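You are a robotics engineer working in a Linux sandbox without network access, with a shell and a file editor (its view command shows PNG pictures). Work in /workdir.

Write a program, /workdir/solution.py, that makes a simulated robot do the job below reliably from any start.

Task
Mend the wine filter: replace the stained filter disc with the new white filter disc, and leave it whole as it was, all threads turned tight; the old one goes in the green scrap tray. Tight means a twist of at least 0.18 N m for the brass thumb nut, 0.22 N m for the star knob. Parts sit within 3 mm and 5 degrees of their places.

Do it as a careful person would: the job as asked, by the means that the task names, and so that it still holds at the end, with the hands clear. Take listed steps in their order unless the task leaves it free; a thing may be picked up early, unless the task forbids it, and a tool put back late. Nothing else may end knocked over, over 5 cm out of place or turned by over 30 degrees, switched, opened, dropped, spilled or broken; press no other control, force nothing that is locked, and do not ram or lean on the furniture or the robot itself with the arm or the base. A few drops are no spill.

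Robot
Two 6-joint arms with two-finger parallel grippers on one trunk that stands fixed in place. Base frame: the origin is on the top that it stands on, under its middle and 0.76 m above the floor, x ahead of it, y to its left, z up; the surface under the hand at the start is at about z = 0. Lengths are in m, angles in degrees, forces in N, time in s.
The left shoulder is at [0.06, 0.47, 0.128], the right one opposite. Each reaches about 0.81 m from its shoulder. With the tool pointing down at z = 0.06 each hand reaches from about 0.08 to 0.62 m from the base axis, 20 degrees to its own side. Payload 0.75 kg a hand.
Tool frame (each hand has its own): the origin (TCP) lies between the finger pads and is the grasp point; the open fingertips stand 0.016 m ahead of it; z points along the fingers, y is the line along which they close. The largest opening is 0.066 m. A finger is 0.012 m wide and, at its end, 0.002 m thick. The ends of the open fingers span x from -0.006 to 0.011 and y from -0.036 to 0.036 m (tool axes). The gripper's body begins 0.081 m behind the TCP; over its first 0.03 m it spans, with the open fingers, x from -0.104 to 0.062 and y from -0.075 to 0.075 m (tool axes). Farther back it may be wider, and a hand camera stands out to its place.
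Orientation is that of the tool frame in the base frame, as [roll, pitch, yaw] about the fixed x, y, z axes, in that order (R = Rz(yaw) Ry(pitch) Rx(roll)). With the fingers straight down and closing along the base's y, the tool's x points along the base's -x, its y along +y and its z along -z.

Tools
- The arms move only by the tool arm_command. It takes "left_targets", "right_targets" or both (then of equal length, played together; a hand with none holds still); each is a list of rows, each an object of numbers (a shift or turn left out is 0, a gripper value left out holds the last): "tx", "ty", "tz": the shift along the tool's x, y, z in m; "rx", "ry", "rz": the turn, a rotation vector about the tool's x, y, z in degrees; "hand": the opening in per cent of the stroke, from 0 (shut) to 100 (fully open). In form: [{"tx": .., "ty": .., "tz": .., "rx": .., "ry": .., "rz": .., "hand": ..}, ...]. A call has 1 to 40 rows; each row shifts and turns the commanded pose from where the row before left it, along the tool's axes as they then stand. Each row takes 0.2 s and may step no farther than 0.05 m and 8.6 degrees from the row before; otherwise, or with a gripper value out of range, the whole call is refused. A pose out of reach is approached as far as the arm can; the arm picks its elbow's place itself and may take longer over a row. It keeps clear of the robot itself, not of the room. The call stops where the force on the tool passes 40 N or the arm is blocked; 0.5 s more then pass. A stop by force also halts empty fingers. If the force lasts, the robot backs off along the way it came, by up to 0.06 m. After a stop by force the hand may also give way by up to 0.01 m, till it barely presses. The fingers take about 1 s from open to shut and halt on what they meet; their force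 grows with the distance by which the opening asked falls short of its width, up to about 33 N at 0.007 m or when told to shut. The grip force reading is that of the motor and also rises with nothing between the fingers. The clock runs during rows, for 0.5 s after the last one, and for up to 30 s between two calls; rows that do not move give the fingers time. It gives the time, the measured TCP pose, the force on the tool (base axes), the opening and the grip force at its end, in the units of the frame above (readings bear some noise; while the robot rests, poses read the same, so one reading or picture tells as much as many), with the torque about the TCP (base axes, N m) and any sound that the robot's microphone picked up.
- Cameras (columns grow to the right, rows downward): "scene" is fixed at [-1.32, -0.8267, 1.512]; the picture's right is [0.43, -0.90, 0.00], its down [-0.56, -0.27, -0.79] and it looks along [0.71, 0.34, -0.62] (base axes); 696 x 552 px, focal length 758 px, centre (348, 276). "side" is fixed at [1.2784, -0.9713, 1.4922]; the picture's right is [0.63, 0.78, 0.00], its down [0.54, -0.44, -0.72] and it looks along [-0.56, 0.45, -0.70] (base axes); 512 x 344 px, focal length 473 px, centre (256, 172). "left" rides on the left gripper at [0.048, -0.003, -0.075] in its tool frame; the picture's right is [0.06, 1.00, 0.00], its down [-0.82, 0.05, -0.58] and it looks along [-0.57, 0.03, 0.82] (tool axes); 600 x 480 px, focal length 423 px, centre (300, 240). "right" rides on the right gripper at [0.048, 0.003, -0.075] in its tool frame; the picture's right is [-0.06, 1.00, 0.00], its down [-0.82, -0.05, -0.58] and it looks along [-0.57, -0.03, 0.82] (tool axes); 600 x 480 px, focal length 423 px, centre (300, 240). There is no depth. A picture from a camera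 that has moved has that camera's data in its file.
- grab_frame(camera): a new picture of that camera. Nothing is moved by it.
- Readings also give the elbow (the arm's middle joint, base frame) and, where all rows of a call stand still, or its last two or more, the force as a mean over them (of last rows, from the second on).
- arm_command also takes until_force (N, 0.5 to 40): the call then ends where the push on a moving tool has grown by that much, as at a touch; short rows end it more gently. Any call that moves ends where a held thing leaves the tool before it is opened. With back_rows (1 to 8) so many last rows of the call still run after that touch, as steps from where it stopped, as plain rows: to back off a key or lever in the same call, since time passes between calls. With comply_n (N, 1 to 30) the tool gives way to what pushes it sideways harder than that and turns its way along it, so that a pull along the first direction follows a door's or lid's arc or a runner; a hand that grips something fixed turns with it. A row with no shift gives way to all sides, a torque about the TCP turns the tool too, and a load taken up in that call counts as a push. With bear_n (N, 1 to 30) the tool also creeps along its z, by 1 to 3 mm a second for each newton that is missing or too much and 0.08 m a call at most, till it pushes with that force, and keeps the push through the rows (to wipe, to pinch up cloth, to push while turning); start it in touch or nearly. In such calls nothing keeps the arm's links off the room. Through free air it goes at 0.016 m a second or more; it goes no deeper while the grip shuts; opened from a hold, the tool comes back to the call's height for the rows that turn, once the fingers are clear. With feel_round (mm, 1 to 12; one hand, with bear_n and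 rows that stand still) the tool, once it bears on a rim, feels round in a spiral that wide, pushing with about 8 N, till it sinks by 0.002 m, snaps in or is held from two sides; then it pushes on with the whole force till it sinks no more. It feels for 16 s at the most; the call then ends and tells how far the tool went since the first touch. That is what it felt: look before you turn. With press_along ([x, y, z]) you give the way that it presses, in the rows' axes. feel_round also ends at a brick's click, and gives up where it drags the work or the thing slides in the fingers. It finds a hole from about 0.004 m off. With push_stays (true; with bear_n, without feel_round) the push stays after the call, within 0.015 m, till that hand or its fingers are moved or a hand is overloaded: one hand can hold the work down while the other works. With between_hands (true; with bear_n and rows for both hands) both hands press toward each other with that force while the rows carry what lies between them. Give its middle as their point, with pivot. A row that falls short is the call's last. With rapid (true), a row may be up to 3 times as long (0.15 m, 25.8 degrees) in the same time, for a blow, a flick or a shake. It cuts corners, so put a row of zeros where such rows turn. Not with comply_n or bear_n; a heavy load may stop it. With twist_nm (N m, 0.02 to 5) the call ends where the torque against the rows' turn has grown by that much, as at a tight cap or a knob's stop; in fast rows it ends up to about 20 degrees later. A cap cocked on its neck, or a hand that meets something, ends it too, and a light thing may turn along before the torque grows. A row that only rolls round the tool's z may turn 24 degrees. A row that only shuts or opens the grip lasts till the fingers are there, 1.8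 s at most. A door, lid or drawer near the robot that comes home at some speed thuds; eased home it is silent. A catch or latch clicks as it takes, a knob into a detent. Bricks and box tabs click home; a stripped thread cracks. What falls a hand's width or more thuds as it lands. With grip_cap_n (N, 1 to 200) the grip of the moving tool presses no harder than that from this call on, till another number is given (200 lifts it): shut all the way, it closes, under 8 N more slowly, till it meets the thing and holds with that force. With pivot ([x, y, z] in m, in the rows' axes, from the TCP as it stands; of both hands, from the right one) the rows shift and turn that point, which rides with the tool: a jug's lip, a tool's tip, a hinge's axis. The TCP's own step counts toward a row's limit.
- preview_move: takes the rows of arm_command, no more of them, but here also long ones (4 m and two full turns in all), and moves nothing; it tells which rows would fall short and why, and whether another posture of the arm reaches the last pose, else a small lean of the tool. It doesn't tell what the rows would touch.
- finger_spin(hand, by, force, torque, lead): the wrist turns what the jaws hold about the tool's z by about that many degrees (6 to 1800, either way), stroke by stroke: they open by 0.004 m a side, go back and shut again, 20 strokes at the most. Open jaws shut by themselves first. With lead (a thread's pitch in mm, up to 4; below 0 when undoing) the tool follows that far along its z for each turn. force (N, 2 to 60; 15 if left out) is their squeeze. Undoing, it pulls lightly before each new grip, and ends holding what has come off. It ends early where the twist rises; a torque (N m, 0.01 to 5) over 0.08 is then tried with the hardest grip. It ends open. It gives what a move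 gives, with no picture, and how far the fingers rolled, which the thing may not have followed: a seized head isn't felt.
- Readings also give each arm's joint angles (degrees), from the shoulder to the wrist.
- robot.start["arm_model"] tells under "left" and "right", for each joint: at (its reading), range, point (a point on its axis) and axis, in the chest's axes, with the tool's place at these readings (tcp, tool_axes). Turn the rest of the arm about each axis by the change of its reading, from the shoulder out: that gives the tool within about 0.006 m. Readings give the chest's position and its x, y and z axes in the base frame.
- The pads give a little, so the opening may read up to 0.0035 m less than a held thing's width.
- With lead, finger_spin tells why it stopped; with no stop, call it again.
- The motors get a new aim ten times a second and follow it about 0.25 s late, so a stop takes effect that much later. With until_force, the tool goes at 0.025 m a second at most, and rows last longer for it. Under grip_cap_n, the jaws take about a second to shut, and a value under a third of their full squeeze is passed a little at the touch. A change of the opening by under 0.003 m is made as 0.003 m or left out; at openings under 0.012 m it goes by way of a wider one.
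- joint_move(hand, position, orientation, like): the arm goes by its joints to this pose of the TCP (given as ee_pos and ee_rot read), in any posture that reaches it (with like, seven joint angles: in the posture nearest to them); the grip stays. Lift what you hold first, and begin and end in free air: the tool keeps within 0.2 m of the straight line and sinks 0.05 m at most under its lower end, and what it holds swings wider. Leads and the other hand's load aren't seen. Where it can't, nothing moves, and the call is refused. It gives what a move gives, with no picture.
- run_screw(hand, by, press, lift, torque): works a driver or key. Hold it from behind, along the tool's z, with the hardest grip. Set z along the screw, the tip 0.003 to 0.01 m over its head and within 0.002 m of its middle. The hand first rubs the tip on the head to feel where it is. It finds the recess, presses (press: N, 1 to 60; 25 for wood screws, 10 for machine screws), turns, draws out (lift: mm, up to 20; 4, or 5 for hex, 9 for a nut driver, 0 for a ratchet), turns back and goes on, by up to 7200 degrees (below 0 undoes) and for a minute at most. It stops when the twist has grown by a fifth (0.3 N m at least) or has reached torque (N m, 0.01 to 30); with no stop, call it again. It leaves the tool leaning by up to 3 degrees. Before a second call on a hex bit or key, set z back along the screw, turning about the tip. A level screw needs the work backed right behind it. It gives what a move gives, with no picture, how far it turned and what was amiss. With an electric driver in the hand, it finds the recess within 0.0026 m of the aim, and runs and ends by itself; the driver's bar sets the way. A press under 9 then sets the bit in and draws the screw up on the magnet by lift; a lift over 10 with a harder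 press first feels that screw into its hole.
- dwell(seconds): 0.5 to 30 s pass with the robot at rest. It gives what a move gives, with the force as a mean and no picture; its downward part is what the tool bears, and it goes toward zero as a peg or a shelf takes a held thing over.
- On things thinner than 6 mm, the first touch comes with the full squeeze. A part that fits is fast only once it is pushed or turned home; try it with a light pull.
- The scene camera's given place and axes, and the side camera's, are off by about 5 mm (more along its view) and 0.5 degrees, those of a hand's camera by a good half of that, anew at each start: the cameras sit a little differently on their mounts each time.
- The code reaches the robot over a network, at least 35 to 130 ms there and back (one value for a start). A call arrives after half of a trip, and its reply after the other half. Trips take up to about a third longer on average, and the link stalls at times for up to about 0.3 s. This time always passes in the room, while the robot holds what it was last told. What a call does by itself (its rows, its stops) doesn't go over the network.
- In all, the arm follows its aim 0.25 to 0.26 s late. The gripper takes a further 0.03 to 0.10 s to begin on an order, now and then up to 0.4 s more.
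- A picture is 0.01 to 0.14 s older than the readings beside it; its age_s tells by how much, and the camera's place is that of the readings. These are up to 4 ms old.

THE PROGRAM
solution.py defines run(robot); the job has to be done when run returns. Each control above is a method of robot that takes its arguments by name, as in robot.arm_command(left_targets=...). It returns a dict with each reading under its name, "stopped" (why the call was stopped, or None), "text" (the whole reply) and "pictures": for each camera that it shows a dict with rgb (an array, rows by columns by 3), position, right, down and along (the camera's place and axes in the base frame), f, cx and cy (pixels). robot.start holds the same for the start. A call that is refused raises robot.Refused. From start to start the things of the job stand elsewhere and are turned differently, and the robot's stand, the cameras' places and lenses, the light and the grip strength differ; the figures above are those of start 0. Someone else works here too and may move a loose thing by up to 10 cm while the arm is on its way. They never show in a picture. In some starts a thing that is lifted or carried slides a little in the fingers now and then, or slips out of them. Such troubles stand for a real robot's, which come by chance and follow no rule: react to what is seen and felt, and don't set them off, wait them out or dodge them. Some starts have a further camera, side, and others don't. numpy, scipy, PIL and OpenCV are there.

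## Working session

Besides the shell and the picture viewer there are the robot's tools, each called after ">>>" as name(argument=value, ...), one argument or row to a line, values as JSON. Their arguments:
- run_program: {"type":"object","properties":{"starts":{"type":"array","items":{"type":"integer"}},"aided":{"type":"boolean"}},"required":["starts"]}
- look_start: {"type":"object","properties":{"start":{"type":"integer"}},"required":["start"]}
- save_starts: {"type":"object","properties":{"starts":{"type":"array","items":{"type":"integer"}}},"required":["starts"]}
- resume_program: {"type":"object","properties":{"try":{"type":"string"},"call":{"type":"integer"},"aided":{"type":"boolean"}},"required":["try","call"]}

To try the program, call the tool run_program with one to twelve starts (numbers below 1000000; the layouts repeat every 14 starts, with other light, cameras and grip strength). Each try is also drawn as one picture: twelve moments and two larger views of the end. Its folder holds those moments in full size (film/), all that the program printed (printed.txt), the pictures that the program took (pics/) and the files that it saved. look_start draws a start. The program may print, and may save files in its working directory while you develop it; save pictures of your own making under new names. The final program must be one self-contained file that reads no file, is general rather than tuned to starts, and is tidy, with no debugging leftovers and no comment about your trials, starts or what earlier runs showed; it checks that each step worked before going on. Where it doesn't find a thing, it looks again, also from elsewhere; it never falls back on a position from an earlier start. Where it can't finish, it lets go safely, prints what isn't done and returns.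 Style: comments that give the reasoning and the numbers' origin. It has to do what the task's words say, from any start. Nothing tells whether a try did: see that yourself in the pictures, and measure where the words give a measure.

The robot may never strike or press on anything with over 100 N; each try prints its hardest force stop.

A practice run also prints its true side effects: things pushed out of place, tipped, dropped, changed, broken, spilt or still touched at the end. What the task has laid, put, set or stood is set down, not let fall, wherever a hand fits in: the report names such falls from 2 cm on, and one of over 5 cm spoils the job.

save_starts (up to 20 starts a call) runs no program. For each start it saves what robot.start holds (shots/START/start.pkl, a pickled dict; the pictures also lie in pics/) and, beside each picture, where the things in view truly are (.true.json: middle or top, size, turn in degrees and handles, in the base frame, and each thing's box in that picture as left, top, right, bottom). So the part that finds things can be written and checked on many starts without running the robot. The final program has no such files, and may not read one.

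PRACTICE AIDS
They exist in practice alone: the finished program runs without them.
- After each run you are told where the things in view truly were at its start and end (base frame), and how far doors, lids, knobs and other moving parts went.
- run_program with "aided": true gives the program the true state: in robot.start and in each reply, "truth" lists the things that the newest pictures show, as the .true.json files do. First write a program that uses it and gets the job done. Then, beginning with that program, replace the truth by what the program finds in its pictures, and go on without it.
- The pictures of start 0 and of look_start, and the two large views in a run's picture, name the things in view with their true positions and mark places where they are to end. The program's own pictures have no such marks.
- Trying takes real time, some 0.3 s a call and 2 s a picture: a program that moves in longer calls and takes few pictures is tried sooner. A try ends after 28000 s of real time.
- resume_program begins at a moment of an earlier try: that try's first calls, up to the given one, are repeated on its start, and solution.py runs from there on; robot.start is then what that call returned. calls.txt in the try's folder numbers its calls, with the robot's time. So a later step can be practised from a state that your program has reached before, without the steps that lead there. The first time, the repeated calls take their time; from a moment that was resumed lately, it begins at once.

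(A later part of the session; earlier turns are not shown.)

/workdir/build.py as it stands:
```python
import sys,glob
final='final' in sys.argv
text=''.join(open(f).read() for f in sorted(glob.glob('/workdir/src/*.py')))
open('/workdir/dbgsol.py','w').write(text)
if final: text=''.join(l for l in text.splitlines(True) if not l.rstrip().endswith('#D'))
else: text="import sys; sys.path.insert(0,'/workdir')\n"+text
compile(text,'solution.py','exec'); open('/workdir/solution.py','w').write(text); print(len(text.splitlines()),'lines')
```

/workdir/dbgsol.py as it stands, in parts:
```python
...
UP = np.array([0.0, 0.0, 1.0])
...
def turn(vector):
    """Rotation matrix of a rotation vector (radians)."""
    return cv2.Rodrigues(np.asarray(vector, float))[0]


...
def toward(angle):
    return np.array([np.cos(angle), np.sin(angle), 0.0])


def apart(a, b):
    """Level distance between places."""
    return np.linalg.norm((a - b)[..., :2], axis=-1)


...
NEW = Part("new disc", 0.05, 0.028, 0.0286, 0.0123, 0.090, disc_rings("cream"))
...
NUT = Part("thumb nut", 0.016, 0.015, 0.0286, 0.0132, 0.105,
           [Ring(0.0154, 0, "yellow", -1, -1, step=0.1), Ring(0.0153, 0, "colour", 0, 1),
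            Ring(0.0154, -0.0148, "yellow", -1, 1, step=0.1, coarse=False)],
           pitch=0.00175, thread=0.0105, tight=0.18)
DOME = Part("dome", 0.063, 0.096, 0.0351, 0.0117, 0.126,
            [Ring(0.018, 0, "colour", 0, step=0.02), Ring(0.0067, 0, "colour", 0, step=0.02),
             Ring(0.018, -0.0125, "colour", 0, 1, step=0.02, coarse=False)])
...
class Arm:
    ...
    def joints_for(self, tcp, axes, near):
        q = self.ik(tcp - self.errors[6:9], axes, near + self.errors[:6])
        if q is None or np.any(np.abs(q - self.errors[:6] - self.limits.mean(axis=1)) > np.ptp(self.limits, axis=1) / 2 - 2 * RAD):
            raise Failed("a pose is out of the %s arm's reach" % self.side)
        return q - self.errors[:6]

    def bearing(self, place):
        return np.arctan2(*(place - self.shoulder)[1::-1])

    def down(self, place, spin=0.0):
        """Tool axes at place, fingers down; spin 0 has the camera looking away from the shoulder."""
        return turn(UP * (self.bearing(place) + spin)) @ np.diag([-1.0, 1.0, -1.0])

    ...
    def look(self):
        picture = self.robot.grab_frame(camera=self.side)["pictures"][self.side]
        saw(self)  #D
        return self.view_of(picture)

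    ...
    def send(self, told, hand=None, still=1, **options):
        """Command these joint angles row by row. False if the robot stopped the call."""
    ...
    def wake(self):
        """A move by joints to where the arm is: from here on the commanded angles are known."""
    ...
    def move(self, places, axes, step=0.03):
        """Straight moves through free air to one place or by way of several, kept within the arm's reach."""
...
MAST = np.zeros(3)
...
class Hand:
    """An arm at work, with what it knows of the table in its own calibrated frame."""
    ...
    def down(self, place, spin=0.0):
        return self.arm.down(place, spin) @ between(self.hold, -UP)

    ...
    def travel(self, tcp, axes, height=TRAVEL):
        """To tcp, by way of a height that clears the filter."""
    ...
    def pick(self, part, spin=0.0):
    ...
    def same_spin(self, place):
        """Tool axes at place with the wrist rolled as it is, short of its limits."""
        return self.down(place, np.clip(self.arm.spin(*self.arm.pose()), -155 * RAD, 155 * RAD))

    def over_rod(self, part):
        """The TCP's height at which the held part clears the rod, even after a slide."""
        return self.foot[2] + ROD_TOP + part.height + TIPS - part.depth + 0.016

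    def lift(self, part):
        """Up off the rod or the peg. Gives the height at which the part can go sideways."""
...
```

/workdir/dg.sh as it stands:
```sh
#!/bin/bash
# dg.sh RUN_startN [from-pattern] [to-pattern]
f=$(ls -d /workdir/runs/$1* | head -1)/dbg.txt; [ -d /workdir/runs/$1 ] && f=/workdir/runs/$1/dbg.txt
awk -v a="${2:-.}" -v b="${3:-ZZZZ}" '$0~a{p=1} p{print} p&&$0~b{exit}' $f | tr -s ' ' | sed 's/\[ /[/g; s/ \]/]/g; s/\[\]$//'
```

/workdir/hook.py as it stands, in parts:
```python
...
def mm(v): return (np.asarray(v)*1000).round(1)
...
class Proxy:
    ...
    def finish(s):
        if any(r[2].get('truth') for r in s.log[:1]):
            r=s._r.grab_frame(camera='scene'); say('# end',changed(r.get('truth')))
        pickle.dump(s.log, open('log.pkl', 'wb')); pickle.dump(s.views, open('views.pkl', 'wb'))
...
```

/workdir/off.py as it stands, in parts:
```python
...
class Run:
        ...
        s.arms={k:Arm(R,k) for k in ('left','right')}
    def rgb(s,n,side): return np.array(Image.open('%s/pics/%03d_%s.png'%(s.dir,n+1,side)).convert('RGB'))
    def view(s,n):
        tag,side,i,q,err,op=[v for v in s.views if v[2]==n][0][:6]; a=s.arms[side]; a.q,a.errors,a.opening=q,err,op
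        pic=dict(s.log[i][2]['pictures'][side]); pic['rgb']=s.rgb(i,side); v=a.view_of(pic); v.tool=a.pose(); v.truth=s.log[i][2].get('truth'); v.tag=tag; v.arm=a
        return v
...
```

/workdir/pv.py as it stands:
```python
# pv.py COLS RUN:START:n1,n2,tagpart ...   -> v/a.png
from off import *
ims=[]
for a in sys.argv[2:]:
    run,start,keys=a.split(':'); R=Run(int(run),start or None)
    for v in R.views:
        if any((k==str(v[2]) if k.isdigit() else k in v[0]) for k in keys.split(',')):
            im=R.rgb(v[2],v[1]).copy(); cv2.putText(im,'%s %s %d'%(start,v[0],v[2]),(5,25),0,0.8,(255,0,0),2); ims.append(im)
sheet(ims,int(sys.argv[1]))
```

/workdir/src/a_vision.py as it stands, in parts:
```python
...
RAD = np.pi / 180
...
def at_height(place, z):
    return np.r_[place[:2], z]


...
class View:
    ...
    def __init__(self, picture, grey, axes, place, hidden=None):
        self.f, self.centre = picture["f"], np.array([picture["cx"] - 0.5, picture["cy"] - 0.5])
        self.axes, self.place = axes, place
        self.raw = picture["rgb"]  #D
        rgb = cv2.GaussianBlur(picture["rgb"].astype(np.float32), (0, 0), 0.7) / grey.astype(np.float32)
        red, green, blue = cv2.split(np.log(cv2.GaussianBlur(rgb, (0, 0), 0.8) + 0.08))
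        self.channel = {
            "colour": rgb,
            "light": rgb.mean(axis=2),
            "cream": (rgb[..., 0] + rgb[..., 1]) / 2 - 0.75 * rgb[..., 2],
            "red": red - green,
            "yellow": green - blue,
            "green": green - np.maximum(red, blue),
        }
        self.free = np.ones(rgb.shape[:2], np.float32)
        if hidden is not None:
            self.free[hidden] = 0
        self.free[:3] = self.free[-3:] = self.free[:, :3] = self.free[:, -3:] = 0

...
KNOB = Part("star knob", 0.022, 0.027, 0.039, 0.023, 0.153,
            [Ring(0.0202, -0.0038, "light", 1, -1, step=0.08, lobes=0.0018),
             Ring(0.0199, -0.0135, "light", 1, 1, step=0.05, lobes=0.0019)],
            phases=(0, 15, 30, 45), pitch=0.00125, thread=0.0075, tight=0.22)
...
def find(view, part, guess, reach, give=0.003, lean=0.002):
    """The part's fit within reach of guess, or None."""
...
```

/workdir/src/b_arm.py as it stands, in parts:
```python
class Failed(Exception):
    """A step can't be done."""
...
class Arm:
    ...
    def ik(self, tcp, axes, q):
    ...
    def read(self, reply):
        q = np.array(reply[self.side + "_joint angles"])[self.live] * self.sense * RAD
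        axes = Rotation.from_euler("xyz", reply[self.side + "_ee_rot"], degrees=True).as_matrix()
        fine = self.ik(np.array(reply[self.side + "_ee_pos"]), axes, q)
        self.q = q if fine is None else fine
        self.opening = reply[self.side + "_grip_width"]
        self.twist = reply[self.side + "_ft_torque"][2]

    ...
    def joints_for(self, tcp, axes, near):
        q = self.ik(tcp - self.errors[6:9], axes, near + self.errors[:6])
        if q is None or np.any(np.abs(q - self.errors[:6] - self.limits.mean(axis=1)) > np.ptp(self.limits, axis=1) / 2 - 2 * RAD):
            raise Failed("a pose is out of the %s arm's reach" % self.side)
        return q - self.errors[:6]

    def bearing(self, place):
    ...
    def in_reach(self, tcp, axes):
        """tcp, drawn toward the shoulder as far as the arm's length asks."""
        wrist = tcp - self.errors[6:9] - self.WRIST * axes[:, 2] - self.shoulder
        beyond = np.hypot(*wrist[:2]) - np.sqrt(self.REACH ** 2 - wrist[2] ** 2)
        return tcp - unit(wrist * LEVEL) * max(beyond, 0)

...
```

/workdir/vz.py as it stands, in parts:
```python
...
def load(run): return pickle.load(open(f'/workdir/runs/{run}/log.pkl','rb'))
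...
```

```bash
cd /workdir; ./dg.sh 026_start0 | grep ' # ' | head -8 | cut -c1-60; ./dg.sh 026_start0 | grep ' # ' | tail -4 | cut -c1-60; ls runs/026_start0/pics/*.png | tail -4; head -12 runs/026_start0/calls.txt;  ./dg.sh 025_start3 | grep ' # ' | head -3 | cut -c1-60; ls runs/025_start3/pics/*.png | sed -n 5,7p; grep -c . runs/026_start0/calls.txt
```

```text
7 7 # lookouts white (145, 43, 48) t0 y-90.0; white (170, 25
10 11 # calibrate new disc 
13 16 # calibrate new disc fruit bowl (455, 503, 36) t0 y-18
16 20 # calibrate new disc 
20 26 # calibrate new disc 
23 32 # calibrate new disc 
26 38 # calibrate new disc 
30 44 # lookouts 
646 898 # seize star knob knob (144, 45, 146) t0 y74.0
651 903 # seize star knob 
656 907 # seize star knob 
657 910 # end 
runs/026_start0/pics/700_left.png
runs/026_start0/pics/705_left.png
runs/026_start0/pics/711_left.png
runs/026_start0/pics/713_scene.png
1 0.9 s joint_move
2 1.8 s joint_move
3 3.1 s arm_command
4 4.1 s arm_command
5 5.6 s arm_command
6 7.3 s arm_command
7 7.4 s grab_frame
8 9.2 s arm_command
9 11.1 s arm_command
10 11.2 s grab_frame
11 13.6 s arm_command
12 15.9 s arm_command
9 11 # lookouts white (245, -7, 48) t0 y-90.0; white (270, 2
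12 14 # calibrate new disc glass (584, 134, 45) t0 y-176.0
15 18 # calibrate new disc orange (520, 463, 38) t17 y-177.0
runs/025_start3/pics/014_left.png
runs/025_start3/pics/018_left.png
runs/025_start3/pics/021_left.png
658
```

```bash
cd /workdir; python3 - <<'E'
s=open('off.py').read()
s=s.replace("""    def rgb(s,n,side): return np.array(Image.open('%s/pics/%03d_%s.png'%(s.dir,n+1,side)).convert('RGB'))""",
"""    def rgb(s,n,side):
        files=sorted(glob.glob(s.dir+'/pics/*.png'),key=lambda f:int(f.split('/')[-1].split('_')[0])); grabs=[i for i,l in enumerate(s.log) if l[0]=='grab_frame']
        f=files[len(files)-len(grabs)+grabs.index(n)]; assert side in f,f
        return np.array(Image.open(f).convert('RGB'))""")
open('off.py','w').write(s)
E
python3 pv.py 3 26:0:627,637,646,656 26:3:hover\ star
python3 - <<'E'
import sys; sys.path.insert(0,'/workdir')
from off import *
R=Run(26,5); v=R.view(328); a=v.arm
print(a.q/RAD, a.shoulder)
for z in (0.22,0.25,0.28,0.32):
    p=a.in_reach(at_height(a.tcp,z),a.axes); q=a.ik(p-a.errors[6:9],a.axes,a.q+a.errors[:6]); print(z,p,None if q is None else q/RAD)
print(np.linalg.norm(a.joint_points[2]-a.joint_points[1]),np.linalg.norm(a.joint_points[4]-a.joint_points[2]),np.linalg.norm(a.model_tcp-a.joint_points[4]),a.joint_points)
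E
```

```text
Traceback (most recent call last):
  File "/workdir/pv.py", line 8, in <module>
    im=R.rgb(v[2],v[1]).copy(); cv2.putText(im,'%s %s %d'%(start,v[0],v[2]),(5,25),0,0.8,(255,0,0),2); ims.append(im)
       ~~~~~^^^^^^^^^^^
  File "/workdir/off.py", line 13, in rgb
    f=files[len(files)-len(grabs)+grabs.index(n)]; assert side in f,f
                                                          ^^^^^^^^^
AssertionError: /workdir/runs/026_start0/pics/713_scene.png
Traceback (most recent call last):
  File "<stdin>", line 3, in <module>
  File "/workdir/off.py", line 17, in view
    pic=dict(s.log[i][2]['pictures'][side]); pic['rgb']=s.rgb(i,side); v=a.view_of(pic); v.tool=a.pose(); v.truth=s.log[i][2].get('truth'); v.tag=tag; v.arm=a
                                                        ~~~~~^^^^^^^^
  File "/workdir/off.py", line 13, in rgb
    f=files[len(files)-len(grabs)+grabs.index(n)]; assert side in f,f
                                                          ^^^^^^^^^
AssertionError: /workdir/runs/026_start5/pics/374_scene.png
```

View /workdir/v/a.png

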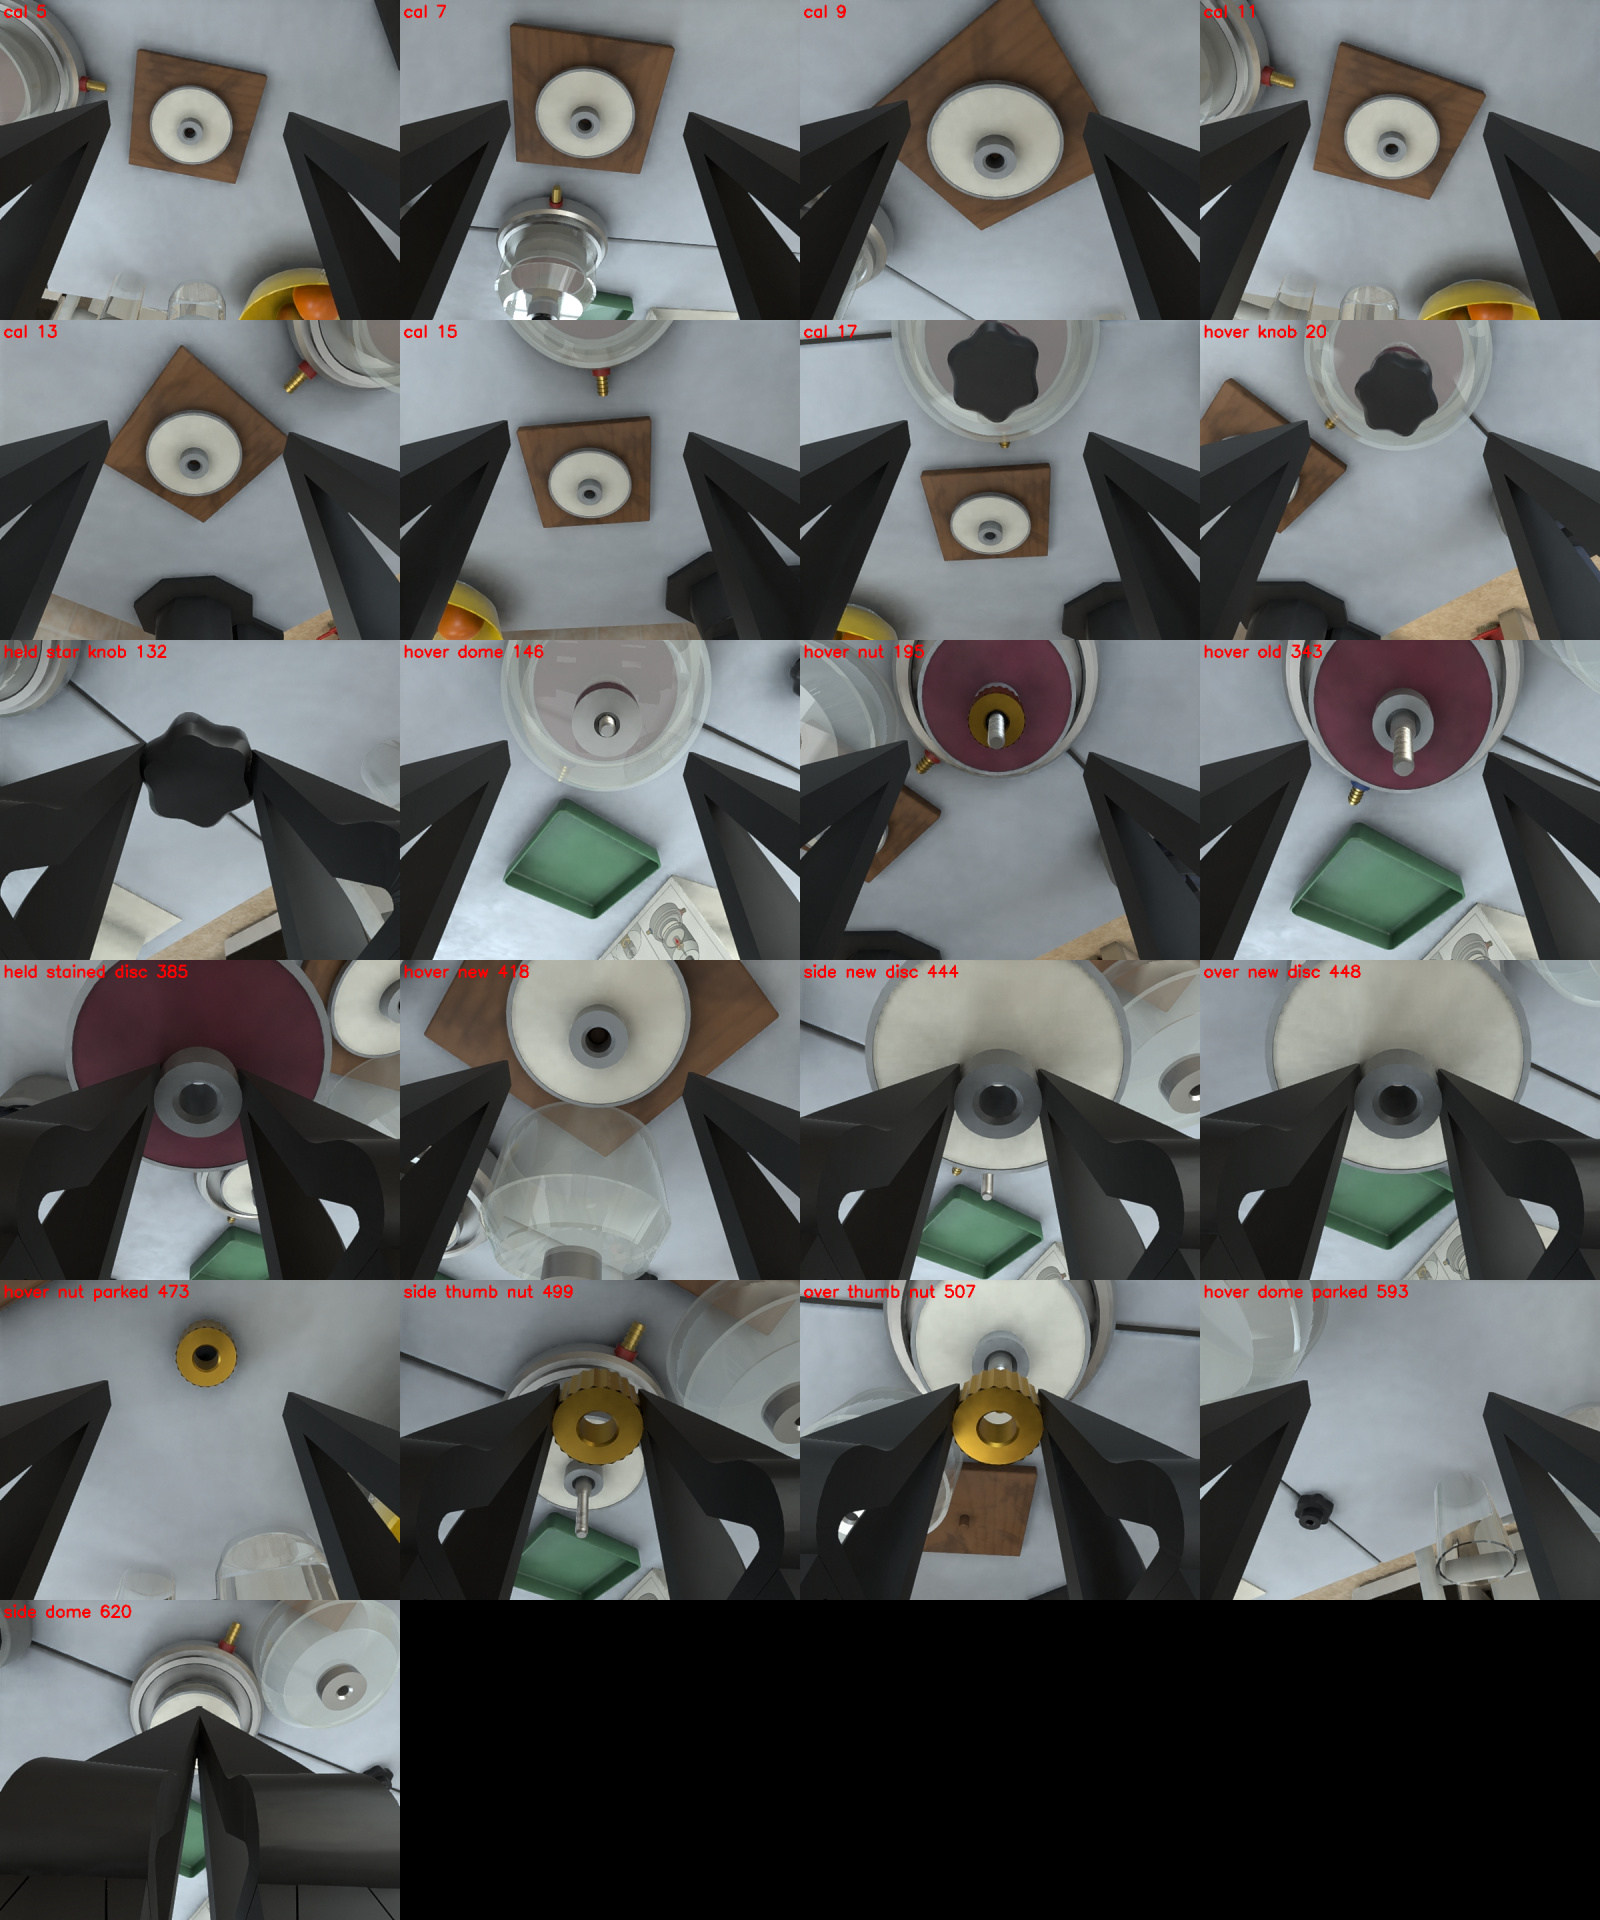

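```bash
cd /workdir; rm v/a.png; cat runs/026_start0/pics/008_left.json | tr -d ' \n' | cut -c1-500; echo; python3 - <<'E'
import pickle,glob
log=pickle.load(open('runs/026_start0/log.pkl','rb'))
g=[i for i,l in enumerate(log) if l[0]=='grab_frame']; print(len(g),g)
print([f.split('/')[-1][:-4] for f in sorted(glob.glob('runs/026_start0/pics/*.png'))])
print(log[7][2]['pictures'])
E
```

```text
{"position":[0.1711,0.305,0.3973],"right":[0.7812,0.6243,-0.002],"down":[0.5068,-0.6322,0.5861],"along":[0.3645,-0.4589,-0.8103],"f":422.9,"cx":300.0,"cy":240.0,"age_s":0.125}

76 [7, 10, 13, 16, 20, 23, 26, 30, 32, 35, 41, 55, 69, 83, 96, 110, 129, 142, 155, 159, 170, 182, 187, 202, 216, 231, 247, 263, 277, 289, 303, 305, 307, 310, 312, 316, 318, 322, 332, 341, 345, 350, 360, 376, 381, 385, 390, 395, 399, 402, 406, 425, 435, 445, 462, 473, 485, 501, 533, 553, 555, 557, 559, 564, 567, 572, 587, 603, 608, 612, 618, 627, 637, 646, 651, 656]
['000_left', '000_right', '000_scene', '000_side', '008_left', '012_left', '015_left', '019_left', '024_left', '028_left', '032_left', '037_left', '039_left', '043_left', '050_left', '067_left', '084_left', '101_left', '117_left', '133_left', '155_left', '169_left', '184_left', '188_left', '200_left', '213_left', '218_left', '235_left', '250_left', '267_left', '284_left', '301_left', '316_left', '329_left', '344_right', '346_right', '348_right', '351_right', '353_right', '358_right', '360_right', '364_right', '374_right', '384_right', '388_left', '393_left', '404_left', '420_left', '426_left', '430_left', '435_left', '440_left', '444_left', '448_left', '452_left', '471_left', '482_left', '492_left', '510_left', '522_left', '534_left', '551_left', '584_left', '605_left', '607_left', '609_left', '611_left', '616_left', '619_left', '624_left', '640_left',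 '656_left', '661_left', '665_left', '671_left', '681_left', '691_left', '700_left', '705_left', '711_left', '713_scene']
{'left': {'position': array([0.1711, 0.305 , 0.3973]), 'right': array([ 0.7812,  0.6243, -0.002 ]), 'down': array([ 0.5068, -0.6322,  0.5861]), 'along': array([ 0.3645, -0.4589, -0.8103]), 'f': 422.9, 'cx': 300.0, 'cy': 240.0, 'age_s': 0.125}}
```

```bash
cd /workdir; sed -i "s/f=files\[len(files)-len(grabs)+grabs.index(n)\]/f=[f for f in files if '\/000_' not in f][grabs.index(n)]/" off.py
python3 pv.py 3 26:0:627,637,646,656 26:3:hover\ star
python3 - <<'E'
import sys; sys.path.insert(0,'/workdir')
from off import *
R=Run(26,5); v=R.view(328); a=v.arm
print(a.q/RAD, a.shoulder)
for z in (0.22,0.25,0.28,0.32):
    p=a.in_reach(at_height(a.tcp,z),a.axes); q=a.ik(p-a.errors[6:9],a.axes,a.q+a.errors[:6]); print(z,p,None if q is None else q/RAD)
print(np.linalg.norm(a.joint_points[2]-a.joint_points[1]),np.linalg.norm(a.joint_points[4]-a.joint_points[2]),np.linalg.norm(a.model_tcp-a.joint_points[4]),a.joint_points)
E
ls v/a.png
```

```text
[ 58.8714  32.5786  45.4832  -1.0666 104.3034  92.3916] [ 0.06   -0.4698  0.128 ]
0.22 [ 0.322  -0.0439  0.22  ] [ 58.559   33.4594  42.2405  -0.1254 104.5508  94.1415]
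0.25 [ 0.322  -0.0439  0.25  ] [ 58.559   37.9964  28.0508  -0.1326 114.2034  94.1646]
0.28 [ 0.3117 -0.0609  0.28  ] [ 58.559   34.816   27.5294  -0.1366 117.9052  94.1743]
0.32 [ 0.2952 -0.0879  0.32  ] [ 58.5591  29.9515  27.5116  -0.1434 122.7875  94.1882]
0.30589962405991933 0.2999796493097491 0.19974278460059583 [[ 0.06   -0.4698  0.08  ]
 [ 0.06   -0.4698  0.128 ]
 [ 0.1345 -0.339   0.3943]
 [ 0.2268 -0.1766  0.4658]
 [ 0.273  -0.0955  0.5016]
 [ 0.2718 -0.0973  0.3969]]
v/a.png
```

View /workdir/v/a.png

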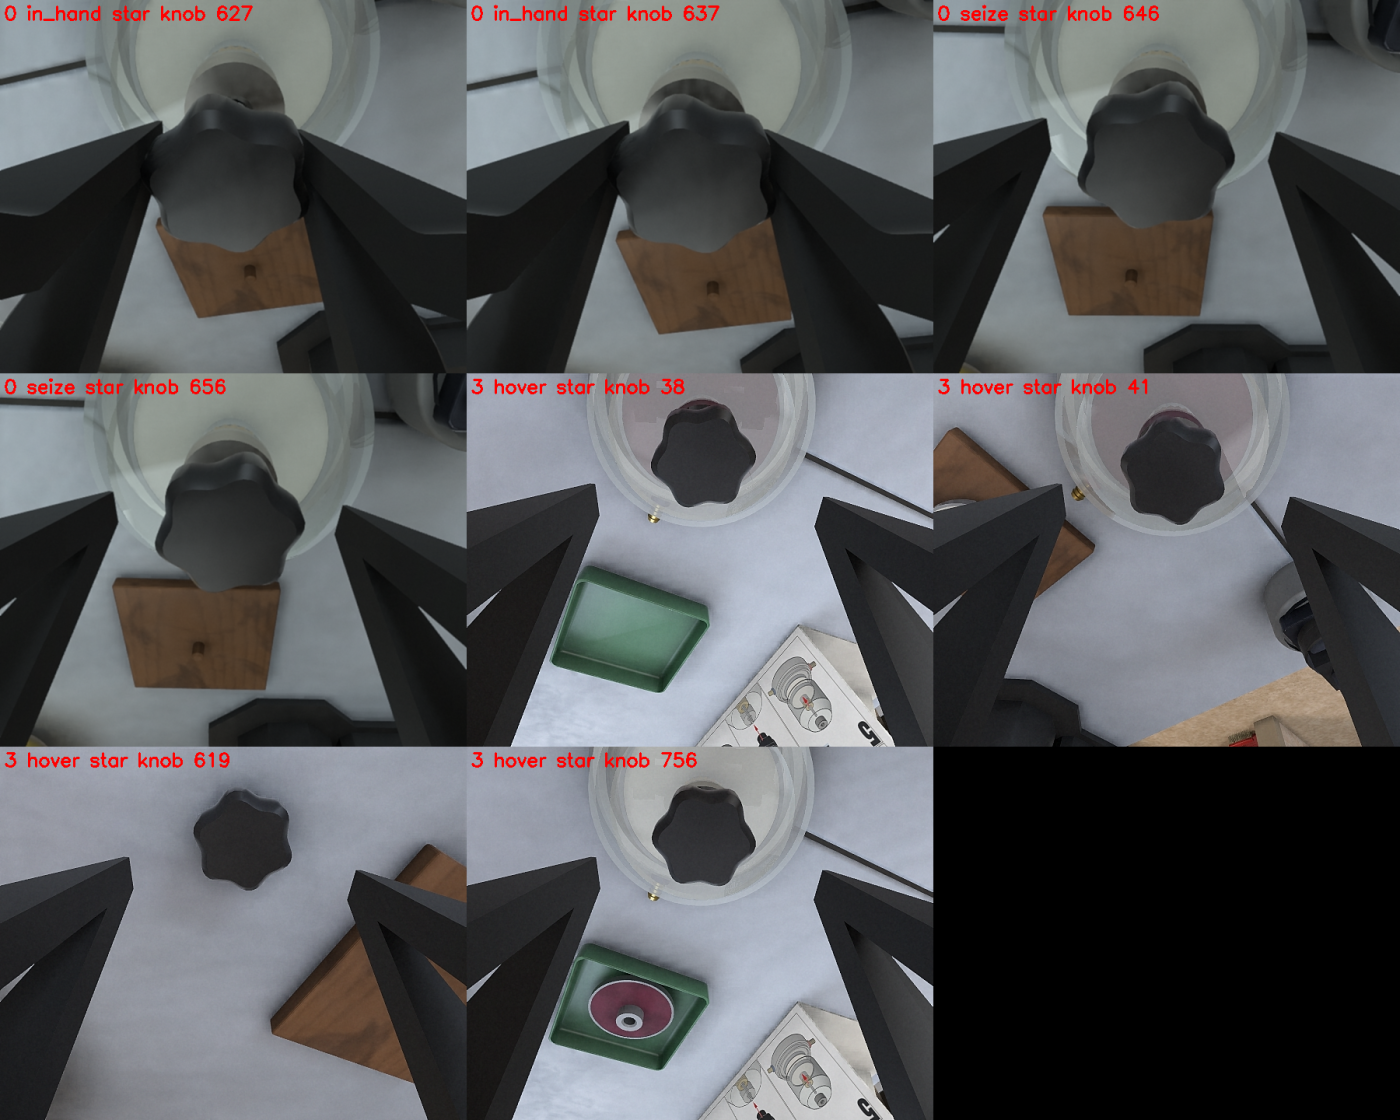

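```bash
cd /workdir; python3 - <<'E'
p='src/a_vision.py'; s=open(p).read()
s=s.replace('''            "light": rgb.mean(axis=2),
''','''            "bright": np.minimum(rgb.max(axis=2) + 1.5 * np.ptp(rgb, axis=2), 1.1),
''')
s=s.replace('-0.0038, "light"','-0.0038, "bright"').replace('-0.0135, "light"','-0.0135, "bright"')
open(p,'w').write(s)
p='src/b_arm.py'; s=open(p).read()
s=s.replace('''        if q is None or np.any(np.abs(q - self.errors[:6] - self.limits.mean(axis=1)) > np.ptp(self.limits, axis=1) / 2 - 2 * RAD):
            raise Failed("a pose is out of the %s arm's reach" % self.side)
        return q - self.errors[:6]
''','''        if q is not None:
            q = q - self.errors[:6]
            allowed = np.clip(q, self.limits.min(axis=1) + 3 * RAD, self.limits.max(axis=1) - 3 * RAD)
            if np.abs(q - allowed).max() < 8 * RAD:
                return allowed
        raise Failed("a pose is out of the %s arm's reach" % self.side)
''')
open(p,'w').write(s)
E
python3 build.py; cat > t_knob.py <<'E'
from off import *
import re
for s in (0,3,6,7,9,10):
    R=Run(26,s); txt=open(R.dir+'/dbg.txt').read().split('\n'); out=[]
    for v in R.views:
        if 'knob' not in v[0]: continue
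        l=[l for l in txt if l.startswith('%d '%v[2]) and 'find star' in l][0]
        n=[float(x) for x in re.findall(r'-?\d+\.\d*',l)]; guess=(np.array(n[:3])-n[3:6])/1000
        V=R.view(v[2]); held='in_hand' in v[0]
        f=find(V,KNOB,guess,*((0.008,0.004,0.1) if held else (0.012,)))
        out.append('%s%.2f>%s%s'%('H' if held else '',n[6],'%.2f'%f.share if f else '--', '' if not f or np.abs(mm(f.top)-n[:3]).max()<0.7 else str((mm(f.top)-n[:3]).round(1))))
    print(s,' '.join(out))
E
python3 t_knob.py
```

```text
943 lines
0 0.85>0.85 0.85>0.92 0.78>0.76 0.73>0.75 0.68>0.75 0.68>0.72 0.67>0.70 0.62>0.68 0.66>0.70 H0.79>0.76 0.83>0.83 0.75>0.72 H0.28>0.71[ 1.   1.6 -5.5] H0.21>0.71[2.3 1.7 1.1] 0.21>0.70[0.3 1.6 2.1] 0.22>0.77[ 0.3  2.2 -0.5] 0.48>0.61Traceback (most recent call last):
  File "/workdir/t_knob.py", line 7, in <module>
    l=[l for l in txt if l.startswith('%d '%v[2]) and 'find star' in l][0]
      ~~~~~~~~~~~~~~~~~~~~~~~~~~~~~~~~~~~~~~~~~~~~~~~~~~~~~~~~~~~~~~~~~^^^
IndexError: list index out of range
```

```bash
cd /workdir; sed -i "s/if 'knob' not in v\[0\]: continue/if 'knob' not in v[0] or 'screw_on' in v[0]: continue/; s/for s in (0,3,6,7,9,10)/for s in (3,6,7,9,10)/" t_knob.py; python3 t_knob.py; ./dg.sh 026_start3 | grep -E 'OFF|PICK|PUT|FIT|TIGHT|SEATED|fitted'
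```

```text
3 0.87>0.85 0.93>0.93 0.85>0.87 0.83>0.82 0.81>0.88 0.80>0.85 0.84>0.85 0.83>0.83 0.86>0.83 H0.88>0.86 0.76>0.76 0.82>0.83 H0.46>0.68 H0.46>0.71[-0.6 -0.1  1.5] 0.67>0.75 0.68>0.71 0.66>0.66 0.63>0.67 0.73>0.74 0.62>0.65 0.93>0.92
6 0.90>0.92 0.90>0.88 0.81>0.83 0.83>0.82 0.85>0.81 0.82>0.82 0.75>0.71 0.85>0.82 0.75>0.77 H0.88>0.88 0.85>0.84 0.76>0.72 H0.52>0.83 H0.29>0.64[ 2.7  3.2 -6.9] 0.66>0.71 0.74>0.72 0.76>0.80 0.74>0.74 0.83>0.83 0.79>0.80 0.95>0.97
7 0.83>0.87 0.92>0.93 0.82>0.80 0.82>0.81 0.83>0.88 0.83>0.90 0.87>0.87 0.80>0.85 0.84>0.84 H0.86>0.84 0.84>0.85 0.82>0.80 H0.48>0.69 H0.48>0.73[-0.5 -0.2  1.4] 0.66>0.71 0.64>0.73 0.75>0.79 0.72>0.73 0.64>0.70 0.69>0.77 0.70>0.70 0.88>0.90
9 0.87>0.88 0.90>0.88 0.75>0.78 0.82>0.87 0.75>0.82 0.81>0.86 0.80>0.82 0.80>0.85 0.77>0.84 H0.76>0.76 0.83>0.82 0.78>0.82 H0.48>0.81[-0.1  0.   0.7] H0.24>0.71[ 1.5  3.6 -4.8] 0.61>0.71 0.61>0.70 0.61>0.64 0.57>0.70 0.53>0.75 0.70>0.70 0.92>0.92
10 0.89>0.90 0.93>0.93 0.81>0.88 0.77>0.82 0.81>0.88 0.78>0.82 0.85>0.86 0.78>0.85 0.85>0.86 H0.85>0.83 0.90>0.90 0.92>0.93 H0.57>0.86 H0.57>0.67 0.80>0.78 0.87>0.85 0.80>0.83 0.87>0.85 0.81>0.78 0.85>0.83 0.97>0.95
38 53 PICK star knob
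141 197 OFF after 7
141 197 PUT star knob [419. 169.9 0.7]
152 210 PICK dome
169 229 PUT dome [85.7 171.9 0.7]
180 243 PICK thumb nut
284 388 OFF after 7
286 390 PUT thumb nut [406.2 279.7 0.7]
319 438 PICK stained disc
338 457 PUT stained disc [265.6 -266.8 1.8]
352 476 PICK new disc
367 491 FIT new disc
385 510 fitted new disc [0.7 -0.6 -0.5]
390 514 SEATED new disc [0.9 -0.8 -0.6]
390 514 PICK thumb nut
435 566 FIT thumb nut
447 579 fitted thumb nut [0.1 -1. 0.6]
574 754 TIGHT 0.44 [0.12, 0.15, 0.16, 0.14, 0.16]
579 759 SEATED thumb nut [-0.1 0.5 -0.7]
579 759 PICK dome
598 778 FIT dome
610 792 fitted dome [0.8 -0.3 -0.1]
615 796 SEATED dome [0.6 0. 0.2]
615 796 PICK star knob
638 821 FIT star knob
647 831 fitted star knob [-0.2 0.8 0.1]
750 989 TIGHT 0.56 [0.12, 0.16, 0.16, 0.13, 0.14, 0.11]
756 995 SEATED star knob [-0. 0.4 0.6]
```

```bash
cd /workdir; cat >> hook.py <<'E'
def restore(robot, run, start, call, foot):
    """Hands as they were at that call of an earlier run."""
    import glob, dbgsol
    d=glob.glob('/workdir/runs/%03d_start%s'%(run,start))[0]
    log,views=pickle.load(open(d+'/log.pkl','rb')),pickle.load(open(d+'/views.pkl','rb'))
    class R: start=log[0][2]
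    hands=[]
    for side in ('left','right'):
        h=dbgsol.Hand(R,side); h.arm.robot=robot
        mine=[v for v in views if v[1]==side]
        if mine: h.arm.errors=mine[-1][4].copy()
        h.arm.read(robot.start); h.arm.wake(); h.foot=np.array(foot); hands.append(h)
    robot.log[0]=('start',{},log[0][2])
    return hands
def counter(name):
    import os
    f='/workdir/%s.cnt'%name; n=int(open(f).read()) if os.path.exists(f) else 0
    open(f,'w').write(str(n+1)); return n
def truth_of(robot,name,cams=('scene','side','left')):
    for c in cams:
        try: r=robot._r.grab_frame(camera=c)
        except Exception: continue
        t=[t for t in r['truth'] if t['name'].endswith(name) and 'centre' in t and abs(t['centre'][2]-0.048)+abs(t['centre'][0]-0.245)+abs(t['centre'][1]+0.007)>0.005]
        if t: return t[0]
E
sed -i "s/f=\[f for f in files if '\/000_' not in f\]\[grabs.index(n)\]; assert side in f,f/import json; want=s.log[n][2]['pictures'][side]; f=[f for f in files if side in f and (lambda j:np.allclose(j['position'],want['position'],atol=1e-4) and np.allclose(j['right'],want['right'],atol=1e-4) and j.get('age_s')==want.get('age_s'))(json.load(open(f[:-3]+'json')))][0]/" off.py
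cat > ex_drop.py <<'E'
import sys; sys.path.insert(0,'/workdir')
from dbgsol import *
import hook
def around(h,c,part):
    arm=h.arm
    for spin in (0,100,-100):
        heading=arm.bearing(c)+spin*RAD; place=at_height(c-0.07*toward(heading),max(c[2]+0.12,0.19 if apart(c,h.foot)<0.16 else 0.14))
        if apart(place,MAST)<0.14: continue
        axes=turn(UP*(heading-arm.bearing(place)))@arm.down(place)
        h.travel(place,axes); shot(arm,part)
def shot(arm,part): arm.look()
def drop(h,part,d,angle,name):
    arm=h.arm; z=h.over_rod(part); start=at_height(h.foot+d*toward(angle*RAD),z); axes=h.same_spin(start)
    arm.move([at_height(arm.tcp,z),start],axes); arm.load=None
    path=[arm.q]
    for k in range(1,4): path.append(arm.joints_for(arm.in_reach(start+0.02*k*toward(angle*RAD),axes),axes,path[-1]))
    lead=arm.q_told-arm.q
    arm.send([arm.q_told]+[q+lead for q in path[1:]],hand=100); arm.robot.dwell(seconds=2)
    t=hook.truth_of(arm.robot,name); print(part.name,'d',d,angle,t and (t['centre'],t['tilt']))
    if t: around(h,np.array(t['centre'])+[-0.006,-0.004,0],part)
    return t
def run(robot):
    robot=Proxy(robot)
    try:
        held=robot.start['left_grip_width']<0.05
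        n=hook.counter('knob' if held else 'rest')
        w,r=hook.restore(robot,26,3,0,[0.2389,-0.0106,0.0007])
        if held:
            w.arm.load=KNOB; drop(w,KNOB,[0.0,0.02,0.04,0.06,0.1][n%5],[45,120,60,45,45][n%5],'knob')
        else:
            w.places.update({NEW:np.array([.264,.2044,.0425]),NUT:np.array([.4062,.2797,.0157]),DOME:np.array([.0857,.1719,.0967]),KNOB:np.array([.419,.17,.0277])})
            plan=[[(DOME,0.03,120),(NUT,0.05,60),(KNOB,0.2,45),(NEW,0.1,80)],[(NUT,0.01,60),(NEW,0.02,80),(DOME,0.09,120),(KNOB,0.1,45)],[(NUT,0.03,45),(DOME,0.06,130),(NEW,0.06,70),(KNOB,0.15,45)]][n%3]
            for part,d,a in plan:
                w.pick(part); w.lift(part); drop(w,part,d,a,{NEW:'white filter disc',NUT:'nut',DOME:'dome',KNOB:'knob'}[part])
    except Failed as e: print('failed',e)
    finally: robot.finish()
E
cp ex_drop.py solution.py
```

```text
(no output)
```

>>> resume_program(
  try="026_start3",
  call=141,
  aided=true,
)

```text
start 3: the program ran to its end; ended at 212 s after 11 calls; force stops 0; side effects: none; picture: runs/027_start3/film.png
truly, at the start (base frame, m): white filter disc middle [0.245, -0.007, 0.048], turned -90.0 degrees; white filter disc middle [0.27, 0.208, 0.028], turned -90.0 degrees; filter dome middle [0.245, -0.007, 0.078], turned -90.0 degrees; brass thumb nut middle [0.245, -0.007, 0.097], turned -90.0 degrees; star knob middle [0.245, -0.007, 0.14], turned -90.0 degrees; stained filter disc middle [0.245, -0.007, 0.076], turned -90.0 degrees; green scrap tray top [0.27, -0.274, 0.004], turned -91.0 degrees; wine filter base middle [0.245, -0.007, 0.067], turned -90.0 degrees; scrap tray middle [0.27, -0.274, 0.014], turned -91.0 degrees; disc board middle [0.27, 0.208, 0.015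], turned -90.0 degrees; wine filter leaflet middle [0.553, -0.396, 0.133], turned -90.0 degrees; glass middle [0.584, 0.134, 0.045], turned -176.0 degrees; water carafe middle [0.61, 0.278, 0.105], turned 180.0 degrees
truly, at the end (base frame, m): white filter disc middle [0.245, -0.007, 0.048], turned -90.0 degrees; white filter disc middle [0.27, 0.208, 0.028], turned -90.0 degrees; filter dome middle [0.245, -0.007, 0.078], turned -90.0 degrees; brass thumb nut middle [0.245, -0.007, 0.097], turned -90.0 degrees; star knob middle [0.027, 0.113, 0.02], turned -131.0 degrees; stained filter disc middle [0.245, -0.007, 0.076], turned -90.0 degrees; green scrap tray top [0.27, -0.274, 0.004], turned -91.0 degrees; disc board middle [0.27, 0.208, 0.015], turned -90.0 degrees; wine filter base middle [0.245, -0.007, 0.067], turned -90.0 degrees; scrap tray middle [0.27, -0.274, 0.014], turned -91.0 degrees; wine filter leaflet middle [0.553, -0.396, 0.133], turned -90.0 degrees
star knob d 0.0 45 ([0.027, 0.113, 0.02], 90)
```

```bash
cd /workdir; python3 - <<'E'
s=open('ex_drop.py').read()
s=s.replace("""    for spin in (0,100,-100):
        heading=arm.bearing(c)+spin*RAD; place=at_height(c-0.07*toward(heading),max(c[2]+0.12,0.19 if apart(c,h.foot)<0.16 else 0.14))
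        if apart(place,MAST)<0.14: continue
""","""    for spin in (0,70,-70,140,-140)[:3 if apart(c,MAST)>0.2 else 5]:
        heading=arm.bearing(c)+spin*RAD; place=at_height(c-0.07*toward(heading),max(c[2]+0.12,0.19 if apart(c,h.foot)<0.16 else 0.14))
        if apart(place,MAST)<0.14: continue
""")
open('ex_drop.py','w').write(s)
E
cp ex_drop.py solution.py; echo 0 > knob.cnt
```

```text
(no output)
```

>>> resume_program(
  try="026_start3",
  call=141,
  aided=true,
)

```text
start 3: the program ran to its end; ended at 217 s after 17 calls; force stops 0; side effects: none; picture: runs/028_start3/film.png
truly, at the start (base frame, m): white filter disc middle [0.245, -0.007, 0.048], turned -90.0 degrees; white filter disc middle [0.27, 0.208, 0.028], turned -90.0 degrees; filter dome middle [0.245, -0.007, 0.078], turned -90.0 degrees; brass thumb nut middle [0.245, -0.007, 0.097], turned -90.0 degrees; star knob middle [0.245, -0.007, 0.14], turned -90.0 degrees; stained filter disc middle [0.245, -0.007, 0.076], turned -90.0 degrees; green scrap tray top [0.27, -0.274, 0.004], turned -91.0 degrees; wine filter base middle [0.245, -0.007, 0.067], turned -90.0 degrees; scrap tray middle [0.27, -0.274, 0.014], turned -91.0 degrees; disc board middle [0.27, 0.208, 0.015], turned -90.0 degrees; wine filter leaflet middle [0.553, -0.396, 0.133], turned -90.0 degrees; glass middle [0.584, 0.134, 0.045], turned -176.0 degrees; water carafe middle [0.61, 0.278, 0.105], turned 180.0 degrees
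truly, at the end (base frame, m): white filter disc middle [0.245, -0.007, 0.048], turned -90.0 degrees; white filter disc middle [0.27, 0.208, 0.028], turned -90.0 degrees; filter dome middle [0.245, -0.007, 0.078], turned -90.0 degrees; brass thumb nut middle [0.245, -0.007, 0.097], turned -90.0 degrees; star knob middle [0.245, -0.007, 0.147], turned 38.0 degrees; stained filter disc middle [0.245, -0.007, 0.076], turned -90.0 degrees; green scrap tray top [0.27, -0.274, 0.004], turned -91.0 degrees; wine filter base middle [0.245, -0.007, 0.067], turned -90.0 degrees; disc board middle [0.27, 0.208, 0.015], turned -90.0 degrees; scrap tray middle [0.27, -0.274, 0.014], turned -91.0 degrees; wine filter leaflet middle [0.553, -0.396, 0.133], turned -90.0 degrees; glass middle [0.584, 0.134, 0.045], turned -176.0 degrees; water carafe middle [0.61, 0.278, 0.105], turned 180.0 degrees
star knob d 0.0 45 ([0.245, -0.007, 0.147], 0)
```

>>> resume_program(
  try="026_start3",
  call=141,
  aided=true,
)

```text
start 3: the program ran to its end; ended at 228 s after 23 calls; force stops 0; side effects: none; picture: runs/029_start3/film.png
truly, at the start (base frame, m): white filter disc middle [0.245, -0.007, 0.048], turned -90.0 degrees; white filter disc middle [0.27, 0.208, 0.028], turned -90.0 degrees; filter dome middle [0.245, -0.007, 0.078], turned -90.0 degrees; brass thumb nut middle [0.245, -0.007, 0.097], turned -90.0 degrees; star knob middle [0.245, -0.007, 0.14], turned -90.0 degrees; stained filter disc middle [0.245, -0.007, 0.076], turned -90.0 degrees; green scrap tray top [0.27, -0.274, 0.004], turned -91.0 degrees; wine filter base middle [0.245, -0.007, 0.067], turned -90.0 degrees; scrap tray middle [0.27, -0.274, 0.014], turned -91.0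 degrees; disc board middle [0.27, 0.208, 0.015], turned -90.0 degrees; wine filter leaflet middle [0.553, -0.396, 0.133], turned -90.0 degrees; glass middle [0.584, 0.134, 0.045], turned -176.0 degrees; water carafe middle [0.61, 0.278, 0.105], turned 180.0 degrees
truly, at the end (base frame, m): white filter disc middle [0.245, -0.007, 0.048], turned -90.0 degrees; white filter disc middle [0.27, 0.208, 0.028], turned -90.0 degrees; filter dome middle [0.245, -0.007, 0.078], turned -90.0 degrees; brass thumb nut middle [0.245, -0.007, 0.097], turned -90.0 degrees; star knob middle [0.099, 0.17, 0.014], turned 165.0 degrees; stained filter disc middle [0.245, -0.007, 0.076], turned -90.0 degrees; green scrap tray top [0.27, -0.274, 0.004], turned -91.0 degrees; disc board middle [0.27, 0.208, 0.015], turned -90.0 degrees; wine filter base middle [0.245, -0.007, 0.067], turned -90.0 degrees; scrap tray middle [0.27, -0.274, 0.014], turned -91.0 degrees; wine filter leaflet middle [0.553, -0.396, 0.133], turned -90.0 degrees; glass middle [0.584, 0.134, 0.045], turned -176.0 degrees
star knob d 0.02 120 ([0.099, 0.17, 0.014], 180)
```

>>> resume_program(
  try="026_start3",
  call=141,
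  aided=true,
)

```text
start 3: the program ran to its end; ended at 217 s after 17 calls; force stops 0; side effects: none; picture: runs/030_start3/film.png
truly, at the start (base frame, m): white filter disc middle [0.245, -0.007, 0.048], turned -90.0 degrees; white filter disc middle [0.27, 0.208, 0.028], turned -90.0 degrees; filter dome middle [0.245, -0.007, 0.078], turned -90.0 degrees; brass thumb nut middle [0.245, -0.007, 0.097], turned -90.0 degrees; star knob middle [0.245, -0.007, 0.14], turned -90.0 degrees; stained filter disc middle [0.245, -0.007, 0.076], turned -90.0 degrees; green scrap tray top [0.27, -0.274, 0.004], turned -91.0 degrees; wine filter base middle [0.245, -0.007, 0.067], turned -90.0 degrees; scrap tray middle [0.27, -0.274, 0.014], turned -91.0 degrees; disc board middle [0.27, 0.208, 0.015], turned -90.0 degrees; wine filter leaflet middle [0.553, -0.396, 0.133], turned -90.0 degrees; glass middle [0.584, 0.134, 0.045], turned -176.0 degrees; water carafe middle [0.61, 0.278, 0.105], turned 180.0 degrees
truly, at the end (base frame, m): white filter disc middle [0.245, -0.007, 0.048], turned -90.0 degrees; white filter disc middle [0.27, 0.208, 0.028], turned -90.0 degrees; filter dome middle [0.245, -0.007, 0.078], turned -90.0 degrees; brass thumb nut middle [0.245, -0.007, 0.097], turned -90.0 degrees; star knob middle [0.266, 0.027, 0.127], turned 45.0 degrees; stained filter disc middle [0.245, -0.007, 0.076], turned -90.0 degrees; green scrap tray top [0.27, -0.274, 0.004], turned -91.0 degrees; wine filter base middle [0.245, -0.007, 0.067], turned -90.0 degrees; disc board middle [0.27, 0.208, 0.015], turned -90.0 degrees; glass middle [0.584, 0.134, 0.045], turned -176.0 degrees; scrap tray middle [0.27, -0.274, 0.014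], turned -91.0 degrees; wine filter leaflet middle [0.553, -0.396, 0.133], turned -90.0 degrees; water carafe middle [0.61, 0.278, 0.105], turned 180.0 degrees
star knob d 0.04 60 ([0.266, 0.027, 0.127], 0)
```

>>> resume_program(
  try="026_start3",
  call=352,
  aided=true,
)

```text
start 3: the program ran to its end; ended at 536 s after 42 calls; force stops 0; side effects: none; picture: runs/031_start3/film.png
truly, at the start (base frame, m): white filter disc middle [0.245, -0.007, 0.048], turned -90.0 degrees; white filter disc middle [0.27, 0.208, 0.028], turned -90.0 degrees; filter dome middle [0.245, -0.007, 0.078], turned -90.0 degrees; brass thumb nut middle [0.245, -0.007, 0.097], turned -90.0 degrees; star knob middle [0.245, -0.007, 0.14], turned -90.0 degrees; stained filter disc middle [0.245, -0.007, 0.076], turned -90.0 degrees; green scrap tray top [0.27, -0.274, 0.004], turned -91.0 degrees; wine filter base middle [0.245, -0.007, 0.067], turned -90.0 degrees; scrap tray middle [0.27, -0.274, 0.014], turned -91.0 degrees; disc board middle [0.27, 0.208, 0.015], turned -90.0 degrees; wine filter leaflet middle [0.553, -0.396, 0.133], turned -90.0 degrees; glass middle [0.584, 0.134, 0.045], turned -176.0 degrees; water carafe middle [0.61, 0.278, 0.105], turned 180.0 degrees
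truly, at the end (base frame, m): white filter disc middle [0.244, -0.006, 0.048], turned -90.0 degrees; white filter disc middle [0.27, 0.208, 0.028], turned -90.0 degrees; filter dome middle [0.069, 0.248, 0.048], turned -105.0 degrees; brass thumb nut middle [0.415, 0.282, 0.008], turned 80.0 degrees; star knob middle [0.426, 0.172, 0.014], turned 68.0 degrees; stained filter disc middle [0.273, -0.267, 0.018], turned -116.0 degrees; green scrap tray top [0.27, -0.274, 0.004], turned -92.0 degrees; apple middle [0.592, 0.454, 0.037], turned -179.0 degrees; fruit bowl middle [0.555, 0.453, 0.036], turned -180.0 degrees; orange middle [0.52, 0.463, 0.038], turned -177.0 degrees; water carafe middle [0.61, 0.279, 0.105], turned -180.0 degrees; glass middle [0.584, 0.134, 0.045], turned -176.0 degrees; scrap tray middle [0.27, -0.274, 0.014], turned -92.0 degrees; wine filter leaflet middle [0.553, -0.396, 0.133], turned -90.0 degrees; disc board middle [0.27, 0.208, 0.015], turned -90.0 degrees
failed the dome can't be found
```

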